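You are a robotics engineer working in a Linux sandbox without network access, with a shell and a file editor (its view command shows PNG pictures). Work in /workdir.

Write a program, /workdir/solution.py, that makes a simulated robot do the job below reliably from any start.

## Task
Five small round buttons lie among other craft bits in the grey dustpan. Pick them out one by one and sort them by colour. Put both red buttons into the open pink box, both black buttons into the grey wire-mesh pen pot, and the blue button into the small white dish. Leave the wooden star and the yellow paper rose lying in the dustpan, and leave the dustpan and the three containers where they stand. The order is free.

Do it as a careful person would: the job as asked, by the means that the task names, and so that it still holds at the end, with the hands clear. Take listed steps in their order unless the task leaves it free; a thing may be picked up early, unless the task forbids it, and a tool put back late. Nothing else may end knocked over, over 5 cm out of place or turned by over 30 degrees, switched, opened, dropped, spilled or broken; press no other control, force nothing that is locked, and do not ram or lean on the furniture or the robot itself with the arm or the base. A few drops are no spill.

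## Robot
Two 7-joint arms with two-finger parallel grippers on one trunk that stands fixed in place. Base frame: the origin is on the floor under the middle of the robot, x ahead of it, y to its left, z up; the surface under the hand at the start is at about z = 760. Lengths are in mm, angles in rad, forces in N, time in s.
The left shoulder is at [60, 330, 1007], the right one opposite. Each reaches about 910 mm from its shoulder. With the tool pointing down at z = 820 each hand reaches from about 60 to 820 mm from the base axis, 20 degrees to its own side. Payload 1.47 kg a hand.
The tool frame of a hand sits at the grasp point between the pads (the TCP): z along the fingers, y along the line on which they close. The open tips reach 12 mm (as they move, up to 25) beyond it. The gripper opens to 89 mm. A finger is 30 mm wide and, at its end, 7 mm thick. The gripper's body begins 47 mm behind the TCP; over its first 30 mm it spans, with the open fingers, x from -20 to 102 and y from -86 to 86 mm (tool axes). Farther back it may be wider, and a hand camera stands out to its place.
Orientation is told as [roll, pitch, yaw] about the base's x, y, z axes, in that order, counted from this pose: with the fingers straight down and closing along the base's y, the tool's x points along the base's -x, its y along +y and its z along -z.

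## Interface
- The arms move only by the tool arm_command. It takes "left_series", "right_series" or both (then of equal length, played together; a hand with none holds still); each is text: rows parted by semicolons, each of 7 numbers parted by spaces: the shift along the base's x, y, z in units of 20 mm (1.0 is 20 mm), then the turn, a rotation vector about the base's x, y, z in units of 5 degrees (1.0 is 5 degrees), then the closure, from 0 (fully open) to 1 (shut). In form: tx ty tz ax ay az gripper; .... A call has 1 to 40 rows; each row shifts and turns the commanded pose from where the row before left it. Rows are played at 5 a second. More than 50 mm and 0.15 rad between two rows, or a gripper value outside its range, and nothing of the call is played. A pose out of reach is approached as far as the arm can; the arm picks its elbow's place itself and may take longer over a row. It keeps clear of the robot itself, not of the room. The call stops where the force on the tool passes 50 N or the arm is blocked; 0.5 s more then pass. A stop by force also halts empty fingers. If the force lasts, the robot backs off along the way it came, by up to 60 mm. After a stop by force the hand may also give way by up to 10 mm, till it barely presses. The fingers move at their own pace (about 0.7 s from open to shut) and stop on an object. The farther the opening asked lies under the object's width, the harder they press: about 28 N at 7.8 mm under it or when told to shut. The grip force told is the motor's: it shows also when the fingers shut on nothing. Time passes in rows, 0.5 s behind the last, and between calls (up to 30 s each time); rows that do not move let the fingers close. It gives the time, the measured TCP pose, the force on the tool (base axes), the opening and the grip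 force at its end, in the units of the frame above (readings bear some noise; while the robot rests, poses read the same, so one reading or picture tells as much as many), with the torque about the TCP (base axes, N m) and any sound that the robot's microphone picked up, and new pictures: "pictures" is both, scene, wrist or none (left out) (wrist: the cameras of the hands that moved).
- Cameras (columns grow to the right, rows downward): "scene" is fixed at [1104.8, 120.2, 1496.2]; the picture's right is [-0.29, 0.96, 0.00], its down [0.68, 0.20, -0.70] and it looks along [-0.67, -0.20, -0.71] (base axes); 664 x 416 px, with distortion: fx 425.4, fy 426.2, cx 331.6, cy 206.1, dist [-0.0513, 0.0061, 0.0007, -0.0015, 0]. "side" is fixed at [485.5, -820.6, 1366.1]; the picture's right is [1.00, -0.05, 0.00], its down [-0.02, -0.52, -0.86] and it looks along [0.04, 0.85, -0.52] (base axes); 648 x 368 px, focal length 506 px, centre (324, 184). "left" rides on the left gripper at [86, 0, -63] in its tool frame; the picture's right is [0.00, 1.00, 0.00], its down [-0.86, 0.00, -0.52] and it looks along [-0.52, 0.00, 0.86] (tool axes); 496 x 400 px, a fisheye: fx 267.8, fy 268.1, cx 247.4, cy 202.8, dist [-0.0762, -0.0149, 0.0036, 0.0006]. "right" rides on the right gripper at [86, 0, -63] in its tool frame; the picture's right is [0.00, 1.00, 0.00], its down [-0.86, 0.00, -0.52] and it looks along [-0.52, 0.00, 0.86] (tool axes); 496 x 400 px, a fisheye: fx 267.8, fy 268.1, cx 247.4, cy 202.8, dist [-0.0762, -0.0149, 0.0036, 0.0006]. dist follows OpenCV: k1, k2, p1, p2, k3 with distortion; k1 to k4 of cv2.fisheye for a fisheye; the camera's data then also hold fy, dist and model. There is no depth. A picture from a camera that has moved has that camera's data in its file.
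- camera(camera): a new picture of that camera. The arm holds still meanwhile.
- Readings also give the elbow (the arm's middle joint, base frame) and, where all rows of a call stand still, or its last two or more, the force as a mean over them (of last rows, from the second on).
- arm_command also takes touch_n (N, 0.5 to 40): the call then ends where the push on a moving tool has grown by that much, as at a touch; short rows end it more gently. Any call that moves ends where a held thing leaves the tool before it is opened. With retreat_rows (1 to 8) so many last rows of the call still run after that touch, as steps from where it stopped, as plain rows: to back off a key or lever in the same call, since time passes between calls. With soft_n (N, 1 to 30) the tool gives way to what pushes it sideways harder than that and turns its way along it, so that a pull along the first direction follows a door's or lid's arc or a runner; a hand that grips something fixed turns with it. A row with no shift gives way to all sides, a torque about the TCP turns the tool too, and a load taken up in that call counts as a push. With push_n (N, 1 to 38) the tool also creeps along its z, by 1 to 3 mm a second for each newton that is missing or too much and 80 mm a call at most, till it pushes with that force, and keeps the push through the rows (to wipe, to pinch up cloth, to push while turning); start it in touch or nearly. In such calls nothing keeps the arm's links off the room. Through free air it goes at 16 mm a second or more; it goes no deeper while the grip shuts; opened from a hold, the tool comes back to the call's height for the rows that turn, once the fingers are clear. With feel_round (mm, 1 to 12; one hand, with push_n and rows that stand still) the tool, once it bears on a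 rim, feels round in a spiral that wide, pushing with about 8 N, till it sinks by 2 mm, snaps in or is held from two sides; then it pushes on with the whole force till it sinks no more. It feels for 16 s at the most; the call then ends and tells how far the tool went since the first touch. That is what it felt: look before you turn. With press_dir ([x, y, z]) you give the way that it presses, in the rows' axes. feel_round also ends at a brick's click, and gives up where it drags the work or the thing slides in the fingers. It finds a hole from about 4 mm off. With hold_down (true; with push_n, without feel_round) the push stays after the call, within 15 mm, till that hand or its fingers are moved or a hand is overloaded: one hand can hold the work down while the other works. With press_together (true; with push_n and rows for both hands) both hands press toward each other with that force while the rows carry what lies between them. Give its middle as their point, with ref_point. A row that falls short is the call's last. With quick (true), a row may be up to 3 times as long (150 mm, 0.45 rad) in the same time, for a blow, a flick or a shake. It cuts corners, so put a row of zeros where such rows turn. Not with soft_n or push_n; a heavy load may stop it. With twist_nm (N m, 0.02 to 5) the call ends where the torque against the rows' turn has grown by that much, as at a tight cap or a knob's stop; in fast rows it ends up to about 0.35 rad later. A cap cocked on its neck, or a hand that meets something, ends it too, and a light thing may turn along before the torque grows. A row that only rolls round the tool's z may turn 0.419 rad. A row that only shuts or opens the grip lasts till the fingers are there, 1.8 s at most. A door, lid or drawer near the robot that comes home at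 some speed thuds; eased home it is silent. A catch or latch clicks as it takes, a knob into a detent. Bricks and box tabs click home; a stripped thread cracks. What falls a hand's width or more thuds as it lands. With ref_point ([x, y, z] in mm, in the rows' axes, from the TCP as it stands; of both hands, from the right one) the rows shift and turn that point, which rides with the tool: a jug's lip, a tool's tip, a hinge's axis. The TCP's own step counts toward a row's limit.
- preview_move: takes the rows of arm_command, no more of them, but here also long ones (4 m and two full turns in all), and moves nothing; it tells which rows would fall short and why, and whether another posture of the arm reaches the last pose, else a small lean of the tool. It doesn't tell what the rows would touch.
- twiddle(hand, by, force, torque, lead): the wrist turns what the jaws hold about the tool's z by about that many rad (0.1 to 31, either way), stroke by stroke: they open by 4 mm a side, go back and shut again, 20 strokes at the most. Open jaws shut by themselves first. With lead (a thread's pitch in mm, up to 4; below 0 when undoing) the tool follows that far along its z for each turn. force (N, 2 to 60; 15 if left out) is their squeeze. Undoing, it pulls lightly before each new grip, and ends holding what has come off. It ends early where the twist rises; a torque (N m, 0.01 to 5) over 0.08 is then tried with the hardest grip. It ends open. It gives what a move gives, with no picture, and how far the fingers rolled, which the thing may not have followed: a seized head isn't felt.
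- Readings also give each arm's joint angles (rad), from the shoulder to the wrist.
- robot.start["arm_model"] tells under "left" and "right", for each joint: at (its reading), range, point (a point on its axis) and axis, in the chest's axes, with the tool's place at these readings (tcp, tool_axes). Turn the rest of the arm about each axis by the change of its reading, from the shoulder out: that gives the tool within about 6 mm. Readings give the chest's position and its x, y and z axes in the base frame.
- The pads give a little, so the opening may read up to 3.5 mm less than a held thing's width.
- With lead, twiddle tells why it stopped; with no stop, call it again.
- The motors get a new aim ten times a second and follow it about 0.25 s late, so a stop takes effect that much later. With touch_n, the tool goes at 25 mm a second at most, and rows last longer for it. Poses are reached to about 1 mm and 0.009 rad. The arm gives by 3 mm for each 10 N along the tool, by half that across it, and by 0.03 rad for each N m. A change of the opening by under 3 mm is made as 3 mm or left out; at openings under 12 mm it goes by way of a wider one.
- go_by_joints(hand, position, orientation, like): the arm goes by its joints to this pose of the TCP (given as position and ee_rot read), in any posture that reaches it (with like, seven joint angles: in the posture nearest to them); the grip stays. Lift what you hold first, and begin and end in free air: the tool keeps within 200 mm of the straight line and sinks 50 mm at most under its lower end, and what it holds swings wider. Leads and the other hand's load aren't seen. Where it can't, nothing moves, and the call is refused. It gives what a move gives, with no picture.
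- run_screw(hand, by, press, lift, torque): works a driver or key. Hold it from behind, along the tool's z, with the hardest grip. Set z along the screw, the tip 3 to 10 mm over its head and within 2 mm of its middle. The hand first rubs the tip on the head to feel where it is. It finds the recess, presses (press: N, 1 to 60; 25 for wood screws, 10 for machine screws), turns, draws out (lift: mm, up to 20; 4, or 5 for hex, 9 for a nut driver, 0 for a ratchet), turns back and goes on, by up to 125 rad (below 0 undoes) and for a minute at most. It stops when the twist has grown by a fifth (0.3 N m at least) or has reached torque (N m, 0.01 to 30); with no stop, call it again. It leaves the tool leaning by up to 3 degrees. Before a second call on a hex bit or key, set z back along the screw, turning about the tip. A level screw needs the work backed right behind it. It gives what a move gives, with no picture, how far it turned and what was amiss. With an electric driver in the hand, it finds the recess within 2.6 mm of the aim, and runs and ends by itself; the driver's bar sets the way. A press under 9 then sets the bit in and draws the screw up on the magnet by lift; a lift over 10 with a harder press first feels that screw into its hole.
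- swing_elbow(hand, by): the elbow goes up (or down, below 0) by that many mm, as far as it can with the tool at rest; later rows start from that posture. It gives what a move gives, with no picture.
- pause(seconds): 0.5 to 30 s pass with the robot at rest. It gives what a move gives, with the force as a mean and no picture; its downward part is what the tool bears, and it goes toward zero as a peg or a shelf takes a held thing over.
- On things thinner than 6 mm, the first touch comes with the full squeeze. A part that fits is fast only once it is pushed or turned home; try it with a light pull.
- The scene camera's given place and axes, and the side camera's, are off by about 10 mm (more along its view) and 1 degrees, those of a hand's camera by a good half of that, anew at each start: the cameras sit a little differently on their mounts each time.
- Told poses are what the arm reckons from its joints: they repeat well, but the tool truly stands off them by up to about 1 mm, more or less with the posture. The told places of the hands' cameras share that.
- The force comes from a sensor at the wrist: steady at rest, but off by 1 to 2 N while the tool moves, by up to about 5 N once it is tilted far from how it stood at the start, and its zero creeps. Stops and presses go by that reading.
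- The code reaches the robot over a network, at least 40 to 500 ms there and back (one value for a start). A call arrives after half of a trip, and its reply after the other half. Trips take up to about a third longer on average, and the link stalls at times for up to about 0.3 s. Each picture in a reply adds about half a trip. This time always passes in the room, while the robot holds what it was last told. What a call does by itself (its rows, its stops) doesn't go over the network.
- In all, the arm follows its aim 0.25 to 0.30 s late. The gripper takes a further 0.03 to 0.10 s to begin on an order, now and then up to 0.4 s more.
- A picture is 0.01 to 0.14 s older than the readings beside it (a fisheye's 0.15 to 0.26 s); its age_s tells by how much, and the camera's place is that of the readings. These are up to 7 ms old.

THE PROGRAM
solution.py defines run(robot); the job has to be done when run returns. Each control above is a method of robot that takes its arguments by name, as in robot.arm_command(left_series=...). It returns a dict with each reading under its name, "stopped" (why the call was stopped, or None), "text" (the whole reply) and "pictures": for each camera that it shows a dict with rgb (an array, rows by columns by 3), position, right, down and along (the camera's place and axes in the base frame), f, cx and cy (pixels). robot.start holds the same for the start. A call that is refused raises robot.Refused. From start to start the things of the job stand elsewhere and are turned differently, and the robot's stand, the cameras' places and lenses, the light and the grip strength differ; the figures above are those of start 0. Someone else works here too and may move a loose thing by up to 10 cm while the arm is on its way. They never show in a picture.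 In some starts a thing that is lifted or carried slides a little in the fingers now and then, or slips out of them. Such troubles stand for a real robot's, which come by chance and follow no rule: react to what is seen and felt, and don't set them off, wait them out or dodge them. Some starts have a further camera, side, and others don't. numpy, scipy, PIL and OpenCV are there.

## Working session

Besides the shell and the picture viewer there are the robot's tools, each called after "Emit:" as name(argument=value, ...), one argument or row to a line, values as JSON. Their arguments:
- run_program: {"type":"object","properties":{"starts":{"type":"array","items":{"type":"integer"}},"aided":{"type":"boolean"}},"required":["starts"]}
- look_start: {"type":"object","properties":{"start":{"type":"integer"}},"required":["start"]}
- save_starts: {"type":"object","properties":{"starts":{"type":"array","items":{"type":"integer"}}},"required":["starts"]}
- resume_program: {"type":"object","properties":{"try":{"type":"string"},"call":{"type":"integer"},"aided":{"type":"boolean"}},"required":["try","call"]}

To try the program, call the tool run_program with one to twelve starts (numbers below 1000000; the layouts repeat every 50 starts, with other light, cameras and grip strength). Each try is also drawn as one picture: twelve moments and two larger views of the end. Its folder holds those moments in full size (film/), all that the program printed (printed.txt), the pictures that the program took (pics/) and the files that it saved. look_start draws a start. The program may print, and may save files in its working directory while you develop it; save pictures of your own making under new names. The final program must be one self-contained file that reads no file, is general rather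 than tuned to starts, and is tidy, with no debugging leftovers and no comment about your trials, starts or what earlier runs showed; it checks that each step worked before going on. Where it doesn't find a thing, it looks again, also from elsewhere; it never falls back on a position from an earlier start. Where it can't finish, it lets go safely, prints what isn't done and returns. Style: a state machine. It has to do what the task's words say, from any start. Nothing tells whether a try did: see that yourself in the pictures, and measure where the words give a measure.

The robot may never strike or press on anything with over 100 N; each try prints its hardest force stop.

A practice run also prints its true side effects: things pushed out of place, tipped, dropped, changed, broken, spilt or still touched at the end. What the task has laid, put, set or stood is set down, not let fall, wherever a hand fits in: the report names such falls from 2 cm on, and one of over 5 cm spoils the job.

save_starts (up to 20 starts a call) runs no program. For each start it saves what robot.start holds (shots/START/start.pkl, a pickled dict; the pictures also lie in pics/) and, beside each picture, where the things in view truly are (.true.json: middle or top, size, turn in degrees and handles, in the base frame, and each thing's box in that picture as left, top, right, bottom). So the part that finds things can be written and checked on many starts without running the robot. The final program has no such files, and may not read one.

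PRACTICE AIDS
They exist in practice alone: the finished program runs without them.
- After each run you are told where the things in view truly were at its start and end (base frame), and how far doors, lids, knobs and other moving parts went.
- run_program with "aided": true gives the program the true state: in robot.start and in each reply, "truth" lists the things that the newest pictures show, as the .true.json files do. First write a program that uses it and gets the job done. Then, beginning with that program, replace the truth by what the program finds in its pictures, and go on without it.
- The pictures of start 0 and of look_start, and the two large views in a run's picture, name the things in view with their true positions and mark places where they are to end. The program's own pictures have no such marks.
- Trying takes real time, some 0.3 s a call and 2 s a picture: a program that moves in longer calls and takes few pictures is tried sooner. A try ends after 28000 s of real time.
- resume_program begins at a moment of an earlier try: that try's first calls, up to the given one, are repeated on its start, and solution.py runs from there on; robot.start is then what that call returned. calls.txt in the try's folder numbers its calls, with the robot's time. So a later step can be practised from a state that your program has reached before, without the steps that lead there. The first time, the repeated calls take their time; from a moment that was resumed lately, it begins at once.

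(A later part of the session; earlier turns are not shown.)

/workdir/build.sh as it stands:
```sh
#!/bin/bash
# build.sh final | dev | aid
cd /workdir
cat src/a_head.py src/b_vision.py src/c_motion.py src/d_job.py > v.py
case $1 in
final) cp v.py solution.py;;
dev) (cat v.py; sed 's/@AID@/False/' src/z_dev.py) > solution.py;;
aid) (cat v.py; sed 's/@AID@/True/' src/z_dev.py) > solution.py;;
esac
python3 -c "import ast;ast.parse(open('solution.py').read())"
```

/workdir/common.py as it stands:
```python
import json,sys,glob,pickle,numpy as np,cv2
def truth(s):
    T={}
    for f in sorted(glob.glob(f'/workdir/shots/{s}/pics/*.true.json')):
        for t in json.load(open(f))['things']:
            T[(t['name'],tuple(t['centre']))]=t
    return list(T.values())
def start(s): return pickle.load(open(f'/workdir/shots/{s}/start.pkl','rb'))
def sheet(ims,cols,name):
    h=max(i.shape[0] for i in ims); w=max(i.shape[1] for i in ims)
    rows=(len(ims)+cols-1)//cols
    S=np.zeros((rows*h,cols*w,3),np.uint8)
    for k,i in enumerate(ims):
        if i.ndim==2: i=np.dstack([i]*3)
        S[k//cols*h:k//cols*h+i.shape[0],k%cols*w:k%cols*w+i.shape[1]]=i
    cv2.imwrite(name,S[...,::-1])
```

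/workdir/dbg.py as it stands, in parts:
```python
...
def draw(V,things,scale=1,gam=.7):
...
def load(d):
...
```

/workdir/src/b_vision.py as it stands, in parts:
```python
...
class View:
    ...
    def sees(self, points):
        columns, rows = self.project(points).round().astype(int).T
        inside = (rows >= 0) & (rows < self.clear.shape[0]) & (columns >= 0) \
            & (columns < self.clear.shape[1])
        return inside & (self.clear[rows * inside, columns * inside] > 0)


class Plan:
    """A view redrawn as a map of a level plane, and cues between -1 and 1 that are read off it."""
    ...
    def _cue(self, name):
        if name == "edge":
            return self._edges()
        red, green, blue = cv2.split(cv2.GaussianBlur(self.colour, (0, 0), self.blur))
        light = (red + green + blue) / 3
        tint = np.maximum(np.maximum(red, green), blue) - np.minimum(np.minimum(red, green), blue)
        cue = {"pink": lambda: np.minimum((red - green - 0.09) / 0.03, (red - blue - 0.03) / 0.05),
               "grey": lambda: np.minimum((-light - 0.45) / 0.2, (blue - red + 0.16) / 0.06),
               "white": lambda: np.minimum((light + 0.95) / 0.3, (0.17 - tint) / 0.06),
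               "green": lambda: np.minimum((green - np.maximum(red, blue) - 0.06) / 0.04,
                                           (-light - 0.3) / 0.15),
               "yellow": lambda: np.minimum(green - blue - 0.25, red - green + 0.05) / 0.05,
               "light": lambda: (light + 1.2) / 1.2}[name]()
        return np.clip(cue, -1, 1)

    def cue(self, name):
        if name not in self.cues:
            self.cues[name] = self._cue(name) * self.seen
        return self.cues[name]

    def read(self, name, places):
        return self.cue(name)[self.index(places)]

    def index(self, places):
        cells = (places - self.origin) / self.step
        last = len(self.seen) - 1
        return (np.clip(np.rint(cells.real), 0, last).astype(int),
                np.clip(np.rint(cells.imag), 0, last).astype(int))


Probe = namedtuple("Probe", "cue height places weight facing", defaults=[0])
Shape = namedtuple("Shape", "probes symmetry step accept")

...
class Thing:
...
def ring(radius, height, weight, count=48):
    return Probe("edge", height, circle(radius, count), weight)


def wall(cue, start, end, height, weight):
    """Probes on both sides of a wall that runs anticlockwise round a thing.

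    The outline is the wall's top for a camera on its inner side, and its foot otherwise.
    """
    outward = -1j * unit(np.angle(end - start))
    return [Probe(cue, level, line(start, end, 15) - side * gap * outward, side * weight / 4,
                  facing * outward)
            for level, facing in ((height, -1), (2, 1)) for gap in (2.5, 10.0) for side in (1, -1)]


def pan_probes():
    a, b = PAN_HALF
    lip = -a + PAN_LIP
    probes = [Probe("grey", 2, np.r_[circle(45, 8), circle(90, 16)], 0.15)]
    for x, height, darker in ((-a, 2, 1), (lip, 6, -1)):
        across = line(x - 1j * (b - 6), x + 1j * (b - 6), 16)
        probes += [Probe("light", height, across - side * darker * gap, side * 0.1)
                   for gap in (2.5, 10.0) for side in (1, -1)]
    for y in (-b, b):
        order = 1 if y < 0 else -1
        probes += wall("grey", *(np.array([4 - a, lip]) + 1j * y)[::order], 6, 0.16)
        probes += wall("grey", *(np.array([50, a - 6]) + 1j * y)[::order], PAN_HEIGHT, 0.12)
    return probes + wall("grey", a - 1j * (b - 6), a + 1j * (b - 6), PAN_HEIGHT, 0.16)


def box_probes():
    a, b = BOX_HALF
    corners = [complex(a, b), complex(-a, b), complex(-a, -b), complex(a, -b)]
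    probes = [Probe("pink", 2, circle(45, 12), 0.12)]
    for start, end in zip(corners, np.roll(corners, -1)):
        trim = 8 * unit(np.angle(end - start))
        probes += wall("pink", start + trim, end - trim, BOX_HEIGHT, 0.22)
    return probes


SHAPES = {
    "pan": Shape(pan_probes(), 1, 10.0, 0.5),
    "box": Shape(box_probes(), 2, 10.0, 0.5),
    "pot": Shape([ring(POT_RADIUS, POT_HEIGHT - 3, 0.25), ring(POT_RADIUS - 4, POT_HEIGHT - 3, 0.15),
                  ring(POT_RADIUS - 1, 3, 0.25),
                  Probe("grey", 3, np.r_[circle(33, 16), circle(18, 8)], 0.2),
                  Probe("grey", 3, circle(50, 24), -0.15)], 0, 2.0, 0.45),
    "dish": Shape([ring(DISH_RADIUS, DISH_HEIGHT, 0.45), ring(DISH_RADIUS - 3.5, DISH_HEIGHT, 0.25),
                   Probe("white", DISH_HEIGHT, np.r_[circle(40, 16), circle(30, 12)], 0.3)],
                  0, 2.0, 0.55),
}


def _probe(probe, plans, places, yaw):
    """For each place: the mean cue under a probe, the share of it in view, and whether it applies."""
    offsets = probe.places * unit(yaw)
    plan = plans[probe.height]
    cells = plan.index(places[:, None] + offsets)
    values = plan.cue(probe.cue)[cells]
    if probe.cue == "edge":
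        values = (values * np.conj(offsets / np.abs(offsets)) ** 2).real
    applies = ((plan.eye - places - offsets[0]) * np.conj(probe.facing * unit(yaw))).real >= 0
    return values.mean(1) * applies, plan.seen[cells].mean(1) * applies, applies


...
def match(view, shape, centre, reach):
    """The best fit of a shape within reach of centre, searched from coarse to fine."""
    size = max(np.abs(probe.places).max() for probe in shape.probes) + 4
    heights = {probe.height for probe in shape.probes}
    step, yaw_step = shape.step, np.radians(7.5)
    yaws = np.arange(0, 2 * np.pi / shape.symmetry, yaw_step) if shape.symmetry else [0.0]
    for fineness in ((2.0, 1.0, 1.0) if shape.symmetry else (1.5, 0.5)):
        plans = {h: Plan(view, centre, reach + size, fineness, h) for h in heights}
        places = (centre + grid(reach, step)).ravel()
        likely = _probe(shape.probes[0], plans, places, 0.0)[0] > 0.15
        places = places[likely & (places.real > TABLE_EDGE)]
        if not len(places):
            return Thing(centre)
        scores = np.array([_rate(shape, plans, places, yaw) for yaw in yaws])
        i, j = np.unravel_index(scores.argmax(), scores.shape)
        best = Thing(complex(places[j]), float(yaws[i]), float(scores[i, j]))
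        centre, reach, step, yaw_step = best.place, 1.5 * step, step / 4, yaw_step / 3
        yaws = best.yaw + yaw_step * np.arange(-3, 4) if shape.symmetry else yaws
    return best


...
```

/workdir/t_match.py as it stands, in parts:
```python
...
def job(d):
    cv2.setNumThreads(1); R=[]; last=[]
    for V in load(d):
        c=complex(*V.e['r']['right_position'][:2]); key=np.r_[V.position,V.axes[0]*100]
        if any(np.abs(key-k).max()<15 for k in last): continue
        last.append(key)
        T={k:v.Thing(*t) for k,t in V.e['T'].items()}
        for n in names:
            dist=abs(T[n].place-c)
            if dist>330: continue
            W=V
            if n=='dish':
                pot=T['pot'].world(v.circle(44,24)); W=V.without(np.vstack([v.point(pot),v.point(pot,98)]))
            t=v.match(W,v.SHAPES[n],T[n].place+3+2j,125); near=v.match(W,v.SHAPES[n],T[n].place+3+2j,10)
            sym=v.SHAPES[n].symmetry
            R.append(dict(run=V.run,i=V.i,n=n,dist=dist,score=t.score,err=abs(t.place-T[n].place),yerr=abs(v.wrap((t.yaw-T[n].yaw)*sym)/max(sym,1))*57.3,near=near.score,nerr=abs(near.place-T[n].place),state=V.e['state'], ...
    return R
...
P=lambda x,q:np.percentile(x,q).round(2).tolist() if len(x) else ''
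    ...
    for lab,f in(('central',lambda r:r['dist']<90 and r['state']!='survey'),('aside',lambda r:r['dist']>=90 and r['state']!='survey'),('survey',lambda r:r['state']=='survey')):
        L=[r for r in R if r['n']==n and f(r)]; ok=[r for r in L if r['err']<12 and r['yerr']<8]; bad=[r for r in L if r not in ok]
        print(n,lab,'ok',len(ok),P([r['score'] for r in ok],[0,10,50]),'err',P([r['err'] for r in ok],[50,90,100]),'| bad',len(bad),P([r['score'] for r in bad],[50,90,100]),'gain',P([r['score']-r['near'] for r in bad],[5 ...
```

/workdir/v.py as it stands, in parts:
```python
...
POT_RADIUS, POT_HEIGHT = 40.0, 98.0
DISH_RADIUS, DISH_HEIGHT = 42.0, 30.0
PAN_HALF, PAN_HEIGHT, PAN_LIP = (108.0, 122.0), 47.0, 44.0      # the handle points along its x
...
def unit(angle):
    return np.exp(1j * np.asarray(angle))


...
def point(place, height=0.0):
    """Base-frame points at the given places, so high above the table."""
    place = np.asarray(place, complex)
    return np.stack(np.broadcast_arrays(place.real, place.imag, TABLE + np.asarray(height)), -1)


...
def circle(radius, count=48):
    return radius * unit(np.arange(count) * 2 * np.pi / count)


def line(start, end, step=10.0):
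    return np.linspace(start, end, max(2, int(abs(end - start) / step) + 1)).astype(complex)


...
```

```bash
cd /workdir && python3 - <<'EOF'
p='src/b_vision.py'; s=open(p).read()
a=s.index('SHAPES = {'); b=s.index('def _probe(')
s=s[:a]+'''SHAPES = {
    "pan": Shape(pan_probes(), 1, 10.0, 0.45, 0.6),
    "box": Shape(box_probes(), 2, 10.0, 0.55, 0.72),
    "pot": Shape([Probe("grey", 2, np.r_[circle(33, 16), circle(18, 8)], 0.2),
                  Probe("grey", 2, circle(50, 24), -0.1), ring(POT_RADIUS - 0.5, 2, 0.35),
                  ring(POT_RADIUS, POT_HEIGHT, 0.2), ring(POT_RADIUS - 4, POT_HEIGHT, 0.15)],
                 0, 2.0, 0.4, 0.52),
    "dish": Shape([ring(DISH_RADIUS, DISH_HEIGHT, 0.5), ring(DISH_RADIUS - 3.5, DISH_HEIGHT, 0.3),
                   Probe("white", DISH_HEIGHT, np.r_[circle(40, 16), circle(30, 12)], 0.2)],
                  0, 2.0, 0.38, 0.6),
}


'''+s[b:]
s=s.replace('''Shape = namedtuple("Shape", "probes symmetry step accept")''','''# A shape needs the score "confirm" where it is expected, and the score "accept" anywhere else.
Shape = namedtuple("Shape", "probes symmetry step confirm accept")''')
s=s.replace('(light + 1.2) / 1.2}','(light + 1.1) / 0.4}')
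open(p,'w').write(s)
p='t_match.py'; s=open(p).read()
s=s.replace("            if dist>330: continue","            if dist>330 or V.e['state']=='reach' or V.e['r']['stopped']: continue")
s=s.replace("near=v.match(W,v.SHAPES[n],T[n].place+3+2j,10)","near=t; vis=V.sees(v.point(T[n].place+v.circle(100 if n=='pan' else 75 if n=='box' else 40,24),20)).mean()")
s=s.replace("near=near.score,","near=near.score,vis=vis,")
s=s.replace("L=[r for r in R if r['n']==n and f(r)]","L=[r for r in R if r['n']==n and f(r) and (r['vis']>.8 or lab!='aside')]")
s=s.replace(",'gain',P([r['score']-r['near'] for r in bad],[50,90,100]))",",[(r['run'][9:],r['i'],round(r['err']),round(r['score'],2)) for r in sorted(bad,key=lambda r:-r['score'])[:3]])")
open(p,'w').write(s)
EOF
./build.sh dev; time python3 t_match.py pan,box,pot,dish 006 008
```

```text
pan central ok 48 [0.6, 0.66, 0.74] err [1.97, 3.61, 6.89] | bad 3 [0.62, 0.66, 0.67] [('43', 125, 21, 0.67), ('1', 9, 24, 0.62), ('85', 9, 24, 0.58)]
pan aside ok 42 [0.47, 0.6, 0.68] err [2.68, 5.47, 6.89] | bad 3 [0.6, 0.72, 0.75] [('78', 65, 21, 0.75), ('85', 135, 19, 0.6), ('1', 27, 15, 0.57)]
pan survey ok 18 [0.49, 0.56, 0.69] err [2.23, 6.3, 11.8] | bad 8 [0.44, 0.6, 0.6] [('54', 4, 18, 0.6), ('1', 4, 20, 0.6), ('85', 4, 21, 0.6)]
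box central ok 35 [0.72, 0.87, 0.96] err [2.0, 3.22, 8.08] | bad 0  []
box aside ok 42 [0.77, 0.81, 0.94] err [1.57, 3.46, 6.66] | bad 0  []
box survey ok 20 [0.42, 0.7, 0.89] err [1.84, 3.29, 4.83] | bad 2 [0.12, 0.21, 0.23] [('74', 5, 43, 0.23), ('54', 3, 4, 0.0)]
pot central ok 30 [0.47, 0.52, 0.61] err [1.54, 3.24, 6.5] | bad 0  []
pot aside ok 55 [0.49, 0.54, 0.6] err [2.69, 6.98, 9.71] | bad 1 [0.49, 0.49, 0.49] [('43', 98, 24, 0.49)]
pot survey ok 19 [0.25, 0.52, 0.68] err [2.0, 4.69, 5.59] | bad 0  []
dish central ok 20 [0.49, 0.61, 0.66] err [1.69, 2.5, 3.91] | bad 0  []
dish aside ok 41 [0.67, 0.69, 0.75] err [2.5, 3.81, 5.7] | bad 0  []
dish survey ok 14 [0.0, 0.21, 0.77] err [2.12, 3.29, 3.61] | bad 3 [0.44, 0.59, 0.63] [('54', 3, 47, 0.63), ('67', 5, 41, 0.44), ('85', 5, 47, 0.41)]
real	0m55.510s
user	1m36.124s
sys	0m1.589s
```

```bash
cd /workdir && python3 -c "
from dbg import *
ims=[];cu=[]
for d,i in(('008_start78',65),('006_start1',9),('008_start54',4),('008_start85',11)):
    V={V.i:V for V in load('runs/'+d)}[i]; T=v.Thing(*V.e['T']['pan']); t=v.match(V,v.SHAPES['pan'],T.place+3,125); print(T.place,t.place,t.yaw,t.score)
    ims.append(cv2.resize(draw(V,[('pan',t)]),(372,300)))
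    P=v.Plan(V,T.place,186,1.0,2); c=np.dstack([P.cue('grey'),P.cue('light'),P.cue('light')*0]); cu.append(((c+1)*127).astype(np.uint8)[36:336,:372])
    pl={h:v.Plan(V,T.place,200,1.,h) for h in(2,6,47)}
    print([round(float(v._probe(p,pl,np.array([T.place]),T.yaw)[0][0]*np.sign(p.weight)),1) for p in v.SHAPES['pan'].probes if v._probe(p,pl,np.array([T.place]),T.yaw)[2][0]])
sheet(ims+cu,4,'pics/a.png')"
```

```text
(548+65j) (567.875+68.125j) 1.5707963267948966 0.7501537670330568
[0.5, 1.0, -0.3, 1.0, 1.0, -0.6, 1.0, 0.8, 1.0, 1.0, -1.0, 1.0, -1.0, 0.4, -0.5, 0.7, -0.5, 0.5, -0.6, 1.0, 0.6, 0.0, -0.0, 0.0, -0.0, 0.2, 0.0, 0.3, -0.0]
(420+17j) (444.25+18.25j) 1.5562519163616104 0.6241311131763576
[0.3, 0.9, 0.6, 0.9, 1.0, -0.2, 0.9, 0.6, 1.0, 1.0, -1.0, 1.0, -0.9, 0.8, -0.3, 1.0, -0.2, 0.3, -0.3, 1.0, 0.3, 1.0, -0.9, 1.0, -1.0, 0.9, 0.2, 1.0, 0.6]
(370+24j) (388+27.125j) 1.5562519163616104 0.6125800120847524
[0.5, 0.9, -0.5, 0.9, 1.0, -0.4, 0.9, 0.9, 1.0, 0.8, -1.0, 0.9, -0.8, 0.3, -0.5, 0.7, -0.5, 0.6, -0.1, 0.9, 0.1, 1.0, -1.0, 1.0, -1.0, -0.5, 0.5, 0.6, 0.6]
(420-23j) (421.75-23.625j) 1.5707963267948966 0.6424718655751815
[0.7, 0.9, 0.7, 0.9, 0.7, 0.8, 0.5, 0.9, 0.6, 1.0, -1.0, 1.0, -1.0, 0.5, -0.2, 0.5, 0.1, 0.3, 0.3, 1.0, 1.0, 0.8, -0.0, 1.0, -0.6, 0.0, 0.5, 0.9, 0.5]
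```

View /workdir/pics/a.png

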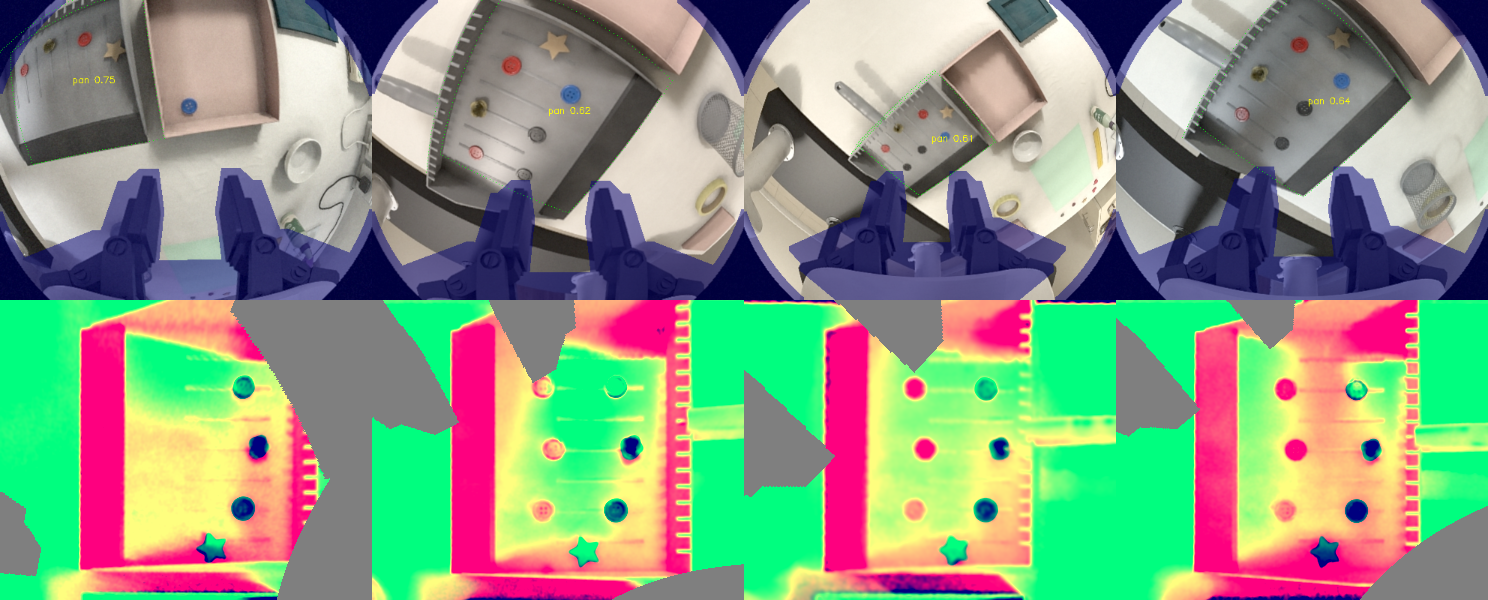

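```bash
cd /workdir && python3 -c "
from dbg import *
H=(3,25,47); A={h:0 for h in H}; N={h:1e-6 for h in H}; M={h:0 for h in H}
for d in sorted(glob.glob('runs/008*'))+['runs/006_start1']:
    for V in load(d):
        if V.e['state']!='calibrate': continue
        T=v.Thing(*V.e['T']['pan'])
        for h in H:
            P=v.Plan(V,T.place,160,.667,h); A[h]=A[h]+P.cue('edge'); N[h]=N[h]+P.seen; M[h]=M[h]+P.colour.mean(2)*P.seen
ims=[]
for h in H:
    e=A[h]/np.maximum(N[h],3); ims.append(np.clip(np.dstack([e.real,-e.real,np.abs(e.imag)])*300,0,255).astype(np.uint8))
    ax=(np.arange(len(e))-len(e)//2)*.667
    def peaks(p): return [(round(ax[i],1),round(p[i],2)) for i in range(1,len(p)-1) if p[i]>.4 and p[i]>=p[i-1] and p[i]>p[i+1]]
    for lo,hi in((-104,-70),(-40,-20),(-8,8),(55,90)): print(h,'sides at',lo,hi,peaks(e.real[:,(ax>lo)&(ax<hi)].mean(1)))
    print(h,'across',peaks(-e.real[(np.abs(ax)>20)&(np.abs(ax)<100)].mean(0)))
sheet(ims,3,'pics/a.png')" | sed 's/np.float[0-9]*//g; s/((/(/g; s/), (\([0-9.]*\)))/ \1)/g'
```

```text
3 sides at -104 -70 [(-122.1 0.69), (115.4 0.44), (120.7 0.9), (152.7 0.55), (155.4 0.53), (156.7 0.48)]
3 sides at -40 -20 [(-147.4 0.51), (-120.1 0.52), (-114.1 0.43), (-108.7 0.46), (103.4 0.6), (115.4 0.5), (119.4 0.68), (124.7 0.8), (127.4 0.64), (152.1 0.55)]
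3 sides at -8 8 [(-147.4 0.63), (-102.1 0.48), (-11.3 0.42), (10.0 0.41), (88.0 0.54), (95.4 0.43), (119.4 0.61), (120.7 0.64), (130.1 0.57), (153.4 0.54), (155.4 0.55), (157.4 0.52)]
3 sides at 55 90 [(-132.1 0.49), (-130.1 0.46), (-120.7 0.5), (-98.7 0.44), (-88.7 0.87), (119.4 0.47), (132.7 0.44), (134.7 0.48)]
3 across [(-107.4 0.98), (-63.4 0.94)]
25 sides at -104 -70 [(118.1 0.55), (149.4 0.54)]
25 sides at -40 -20 [(-122.7 0.57), (-120.1 0.69), (100.7 0.57), (103.4 0.53), (111.4 0.43), (114.1 0.45), (120.1 0.9), (122.1 0.89), (142.7 0.47), (144.1 0.47), (147.4 0.46), (150.7 0.49)]
25 sides at -8 8 [(-129.4 0.51), (-124.7 0.55), (85.4 0.42), (91.4 0.41), (114.7 0.46), (122.7 0.69), (124.1 0.67), (145.4 0.48), (149.4 0.48), (150.7 0.48)]
25 sides at 55 90 [(-141.4 0.42), (-138.1 0.4), (-126.1 0.45), (-116.7 0.46), (-115.4 0.46), (-113.4 0.43), (-86.0 0.5), (-76.7 0.56), (127.4 0.43), (146.1 0.42), (150.7 0.71), (152.7 0.64)]
25 across [(-93.4 0.53), (-59.4 0.45), (-54.7 0.61)]
47 sides at -104 -70 []
47 sides at -40 -20 [(-103.4 0.52), (98.7 0.46), (106.1 0.58), (110.1 0.51), (114.1 0.71), (115.4 0.72), (134.1 0.4), (138.1 0.51), (142.7 0.55)]
47 sides at -8 8 [(-112.1 0.45), (-109.4 0.65), (106.7 0.41), (115.4 0.63), (116.7 0.68), (118.1 0.69), (138.7 0.58)]
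47 sides at 55 90 [(-122.1 0.89), (120.7 0.88), (142.1 0.46)]
47 across [(-80.0 0.46), (108.1 0.87)]
```

View /workdir/pics/a.png

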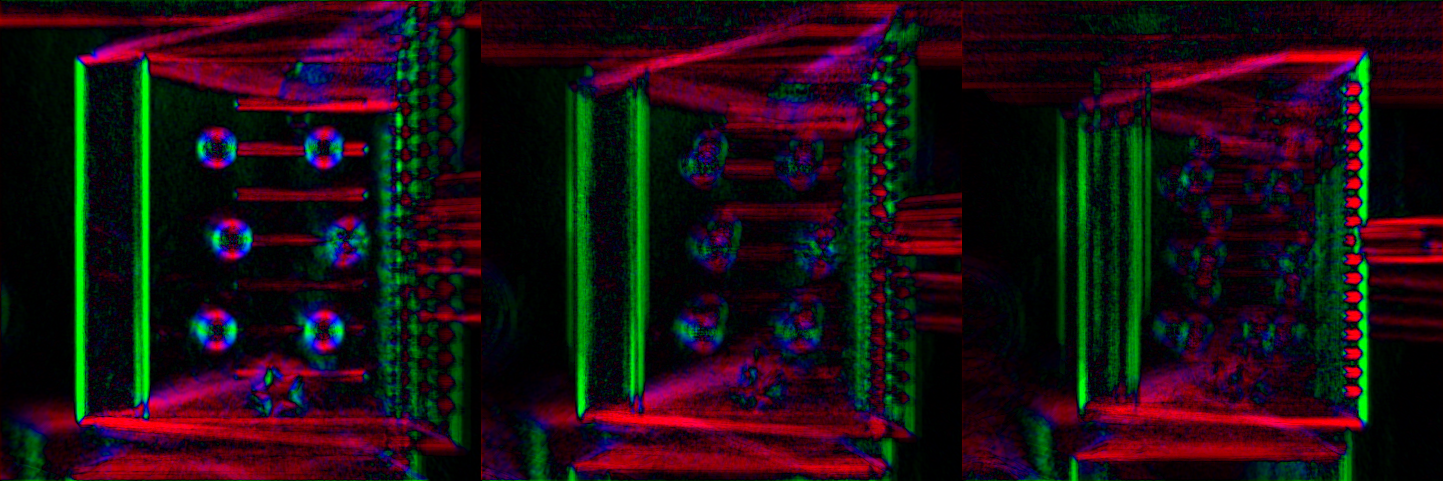

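```bash
cd /workdir && python3 - <<'EOF'
p='src/b_vision.py'; s=open(p).read()
a=s.index('def pan_probes():'); b=s.index('def box_probes():')
s=s[:a]+'''def pan_probes():
    a, b = PAN_HALF
    lip = -a + PAN_LIP

    def across(x):
        return line(x - 1j * (b - 6), x + 1j * (b - 6), 16)

    def sides(start, end, y):
        return np.r_[line(start + 1j * y, end + 1j * y), line(start - 1j * y, end - 1j * y)]

    return [Probe("grey", 3, np.r_[circle(45, 8), circle(90, 16)], 0.04),
            Probe("light", 3, np.r_[across(-a - 9), across(lip + 9)], 0.12),
            Probe("light", 3, np.r_[across(-a + 9), across(lip - 9)], -0.12),
            Probe("light", 3, sides(-a + 6, lip - 6, b - 9), -0.06),
            Probe("light", 3, sides(-a + 4, lip - 20, b + 9), 0.06),
            Probe("grey", PAN_HEIGHT, across(a + 9), -0.04),
            Probe("edge", 3, np.r_[across(-a), across(lip)], 0.16, 1),
            Probe("edge", PAN_HEIGHT, across(a), 0.08, 1),
            Probe("edge", 3, sides(-a + 4, lip - 20, b - 1), 0.08, 1j),
            Probe("edge", 25, sides(-45, -15, b - 1), 0.10, 1j),
            Probe("edge", PAN_HEIGHT, sides(52, a - 6, b - 1), 0.14, 1j)]


'''+s[b:]
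s=s.replace('''"cue height places weight facing", defaults=[0])''','''"cue height places weight normal facing", defaults=[0, 0])''')
s=s.replace('''Probe("edge", height, circle(radius, count), weight)''','''Probe("edge", height, circle(radius, count), weight, circle(1, count))''')
s=s.replace('''                  facing * outward)''','''                  facing=facing * outward)''')
s=s.replace('''np.conj(offsets / np.abs(offsets)) ** 2).real''','''np.conj(probe.normal * unit(yaw)) ** 2).real''')
s=s.replace("best.place, 1.5 * step, step / 4, yaw_step / 3","best.place, 2.5 * step, step / 4, yaw_step / 3")
open(p,'w').write(s)
EOF
./build.sh dev; time python3 t_match.py pan 006 008
```

```text
pan central ok 51 [0.8, 0.84, 0.89] err [1.38, 2.14, 2.83] | bad 0  []
pan aside ok 45 [0.66, 0.7, 0.8] err [2.14, 4.99, 5.78] | bad 0  []
pan survey ok 23 [0.39, 0.59, 0.83] err [1.82, 3.03, 3.91] | bad 3 [0.34, 0.47, 0.51] [('43', 3, 24, 0.51), ('1', 6, 50, 0.34), ('78', 3, 34, 0.13)]
real	0m32.832s
user	0m56.256s
sys	0m4.134s
```

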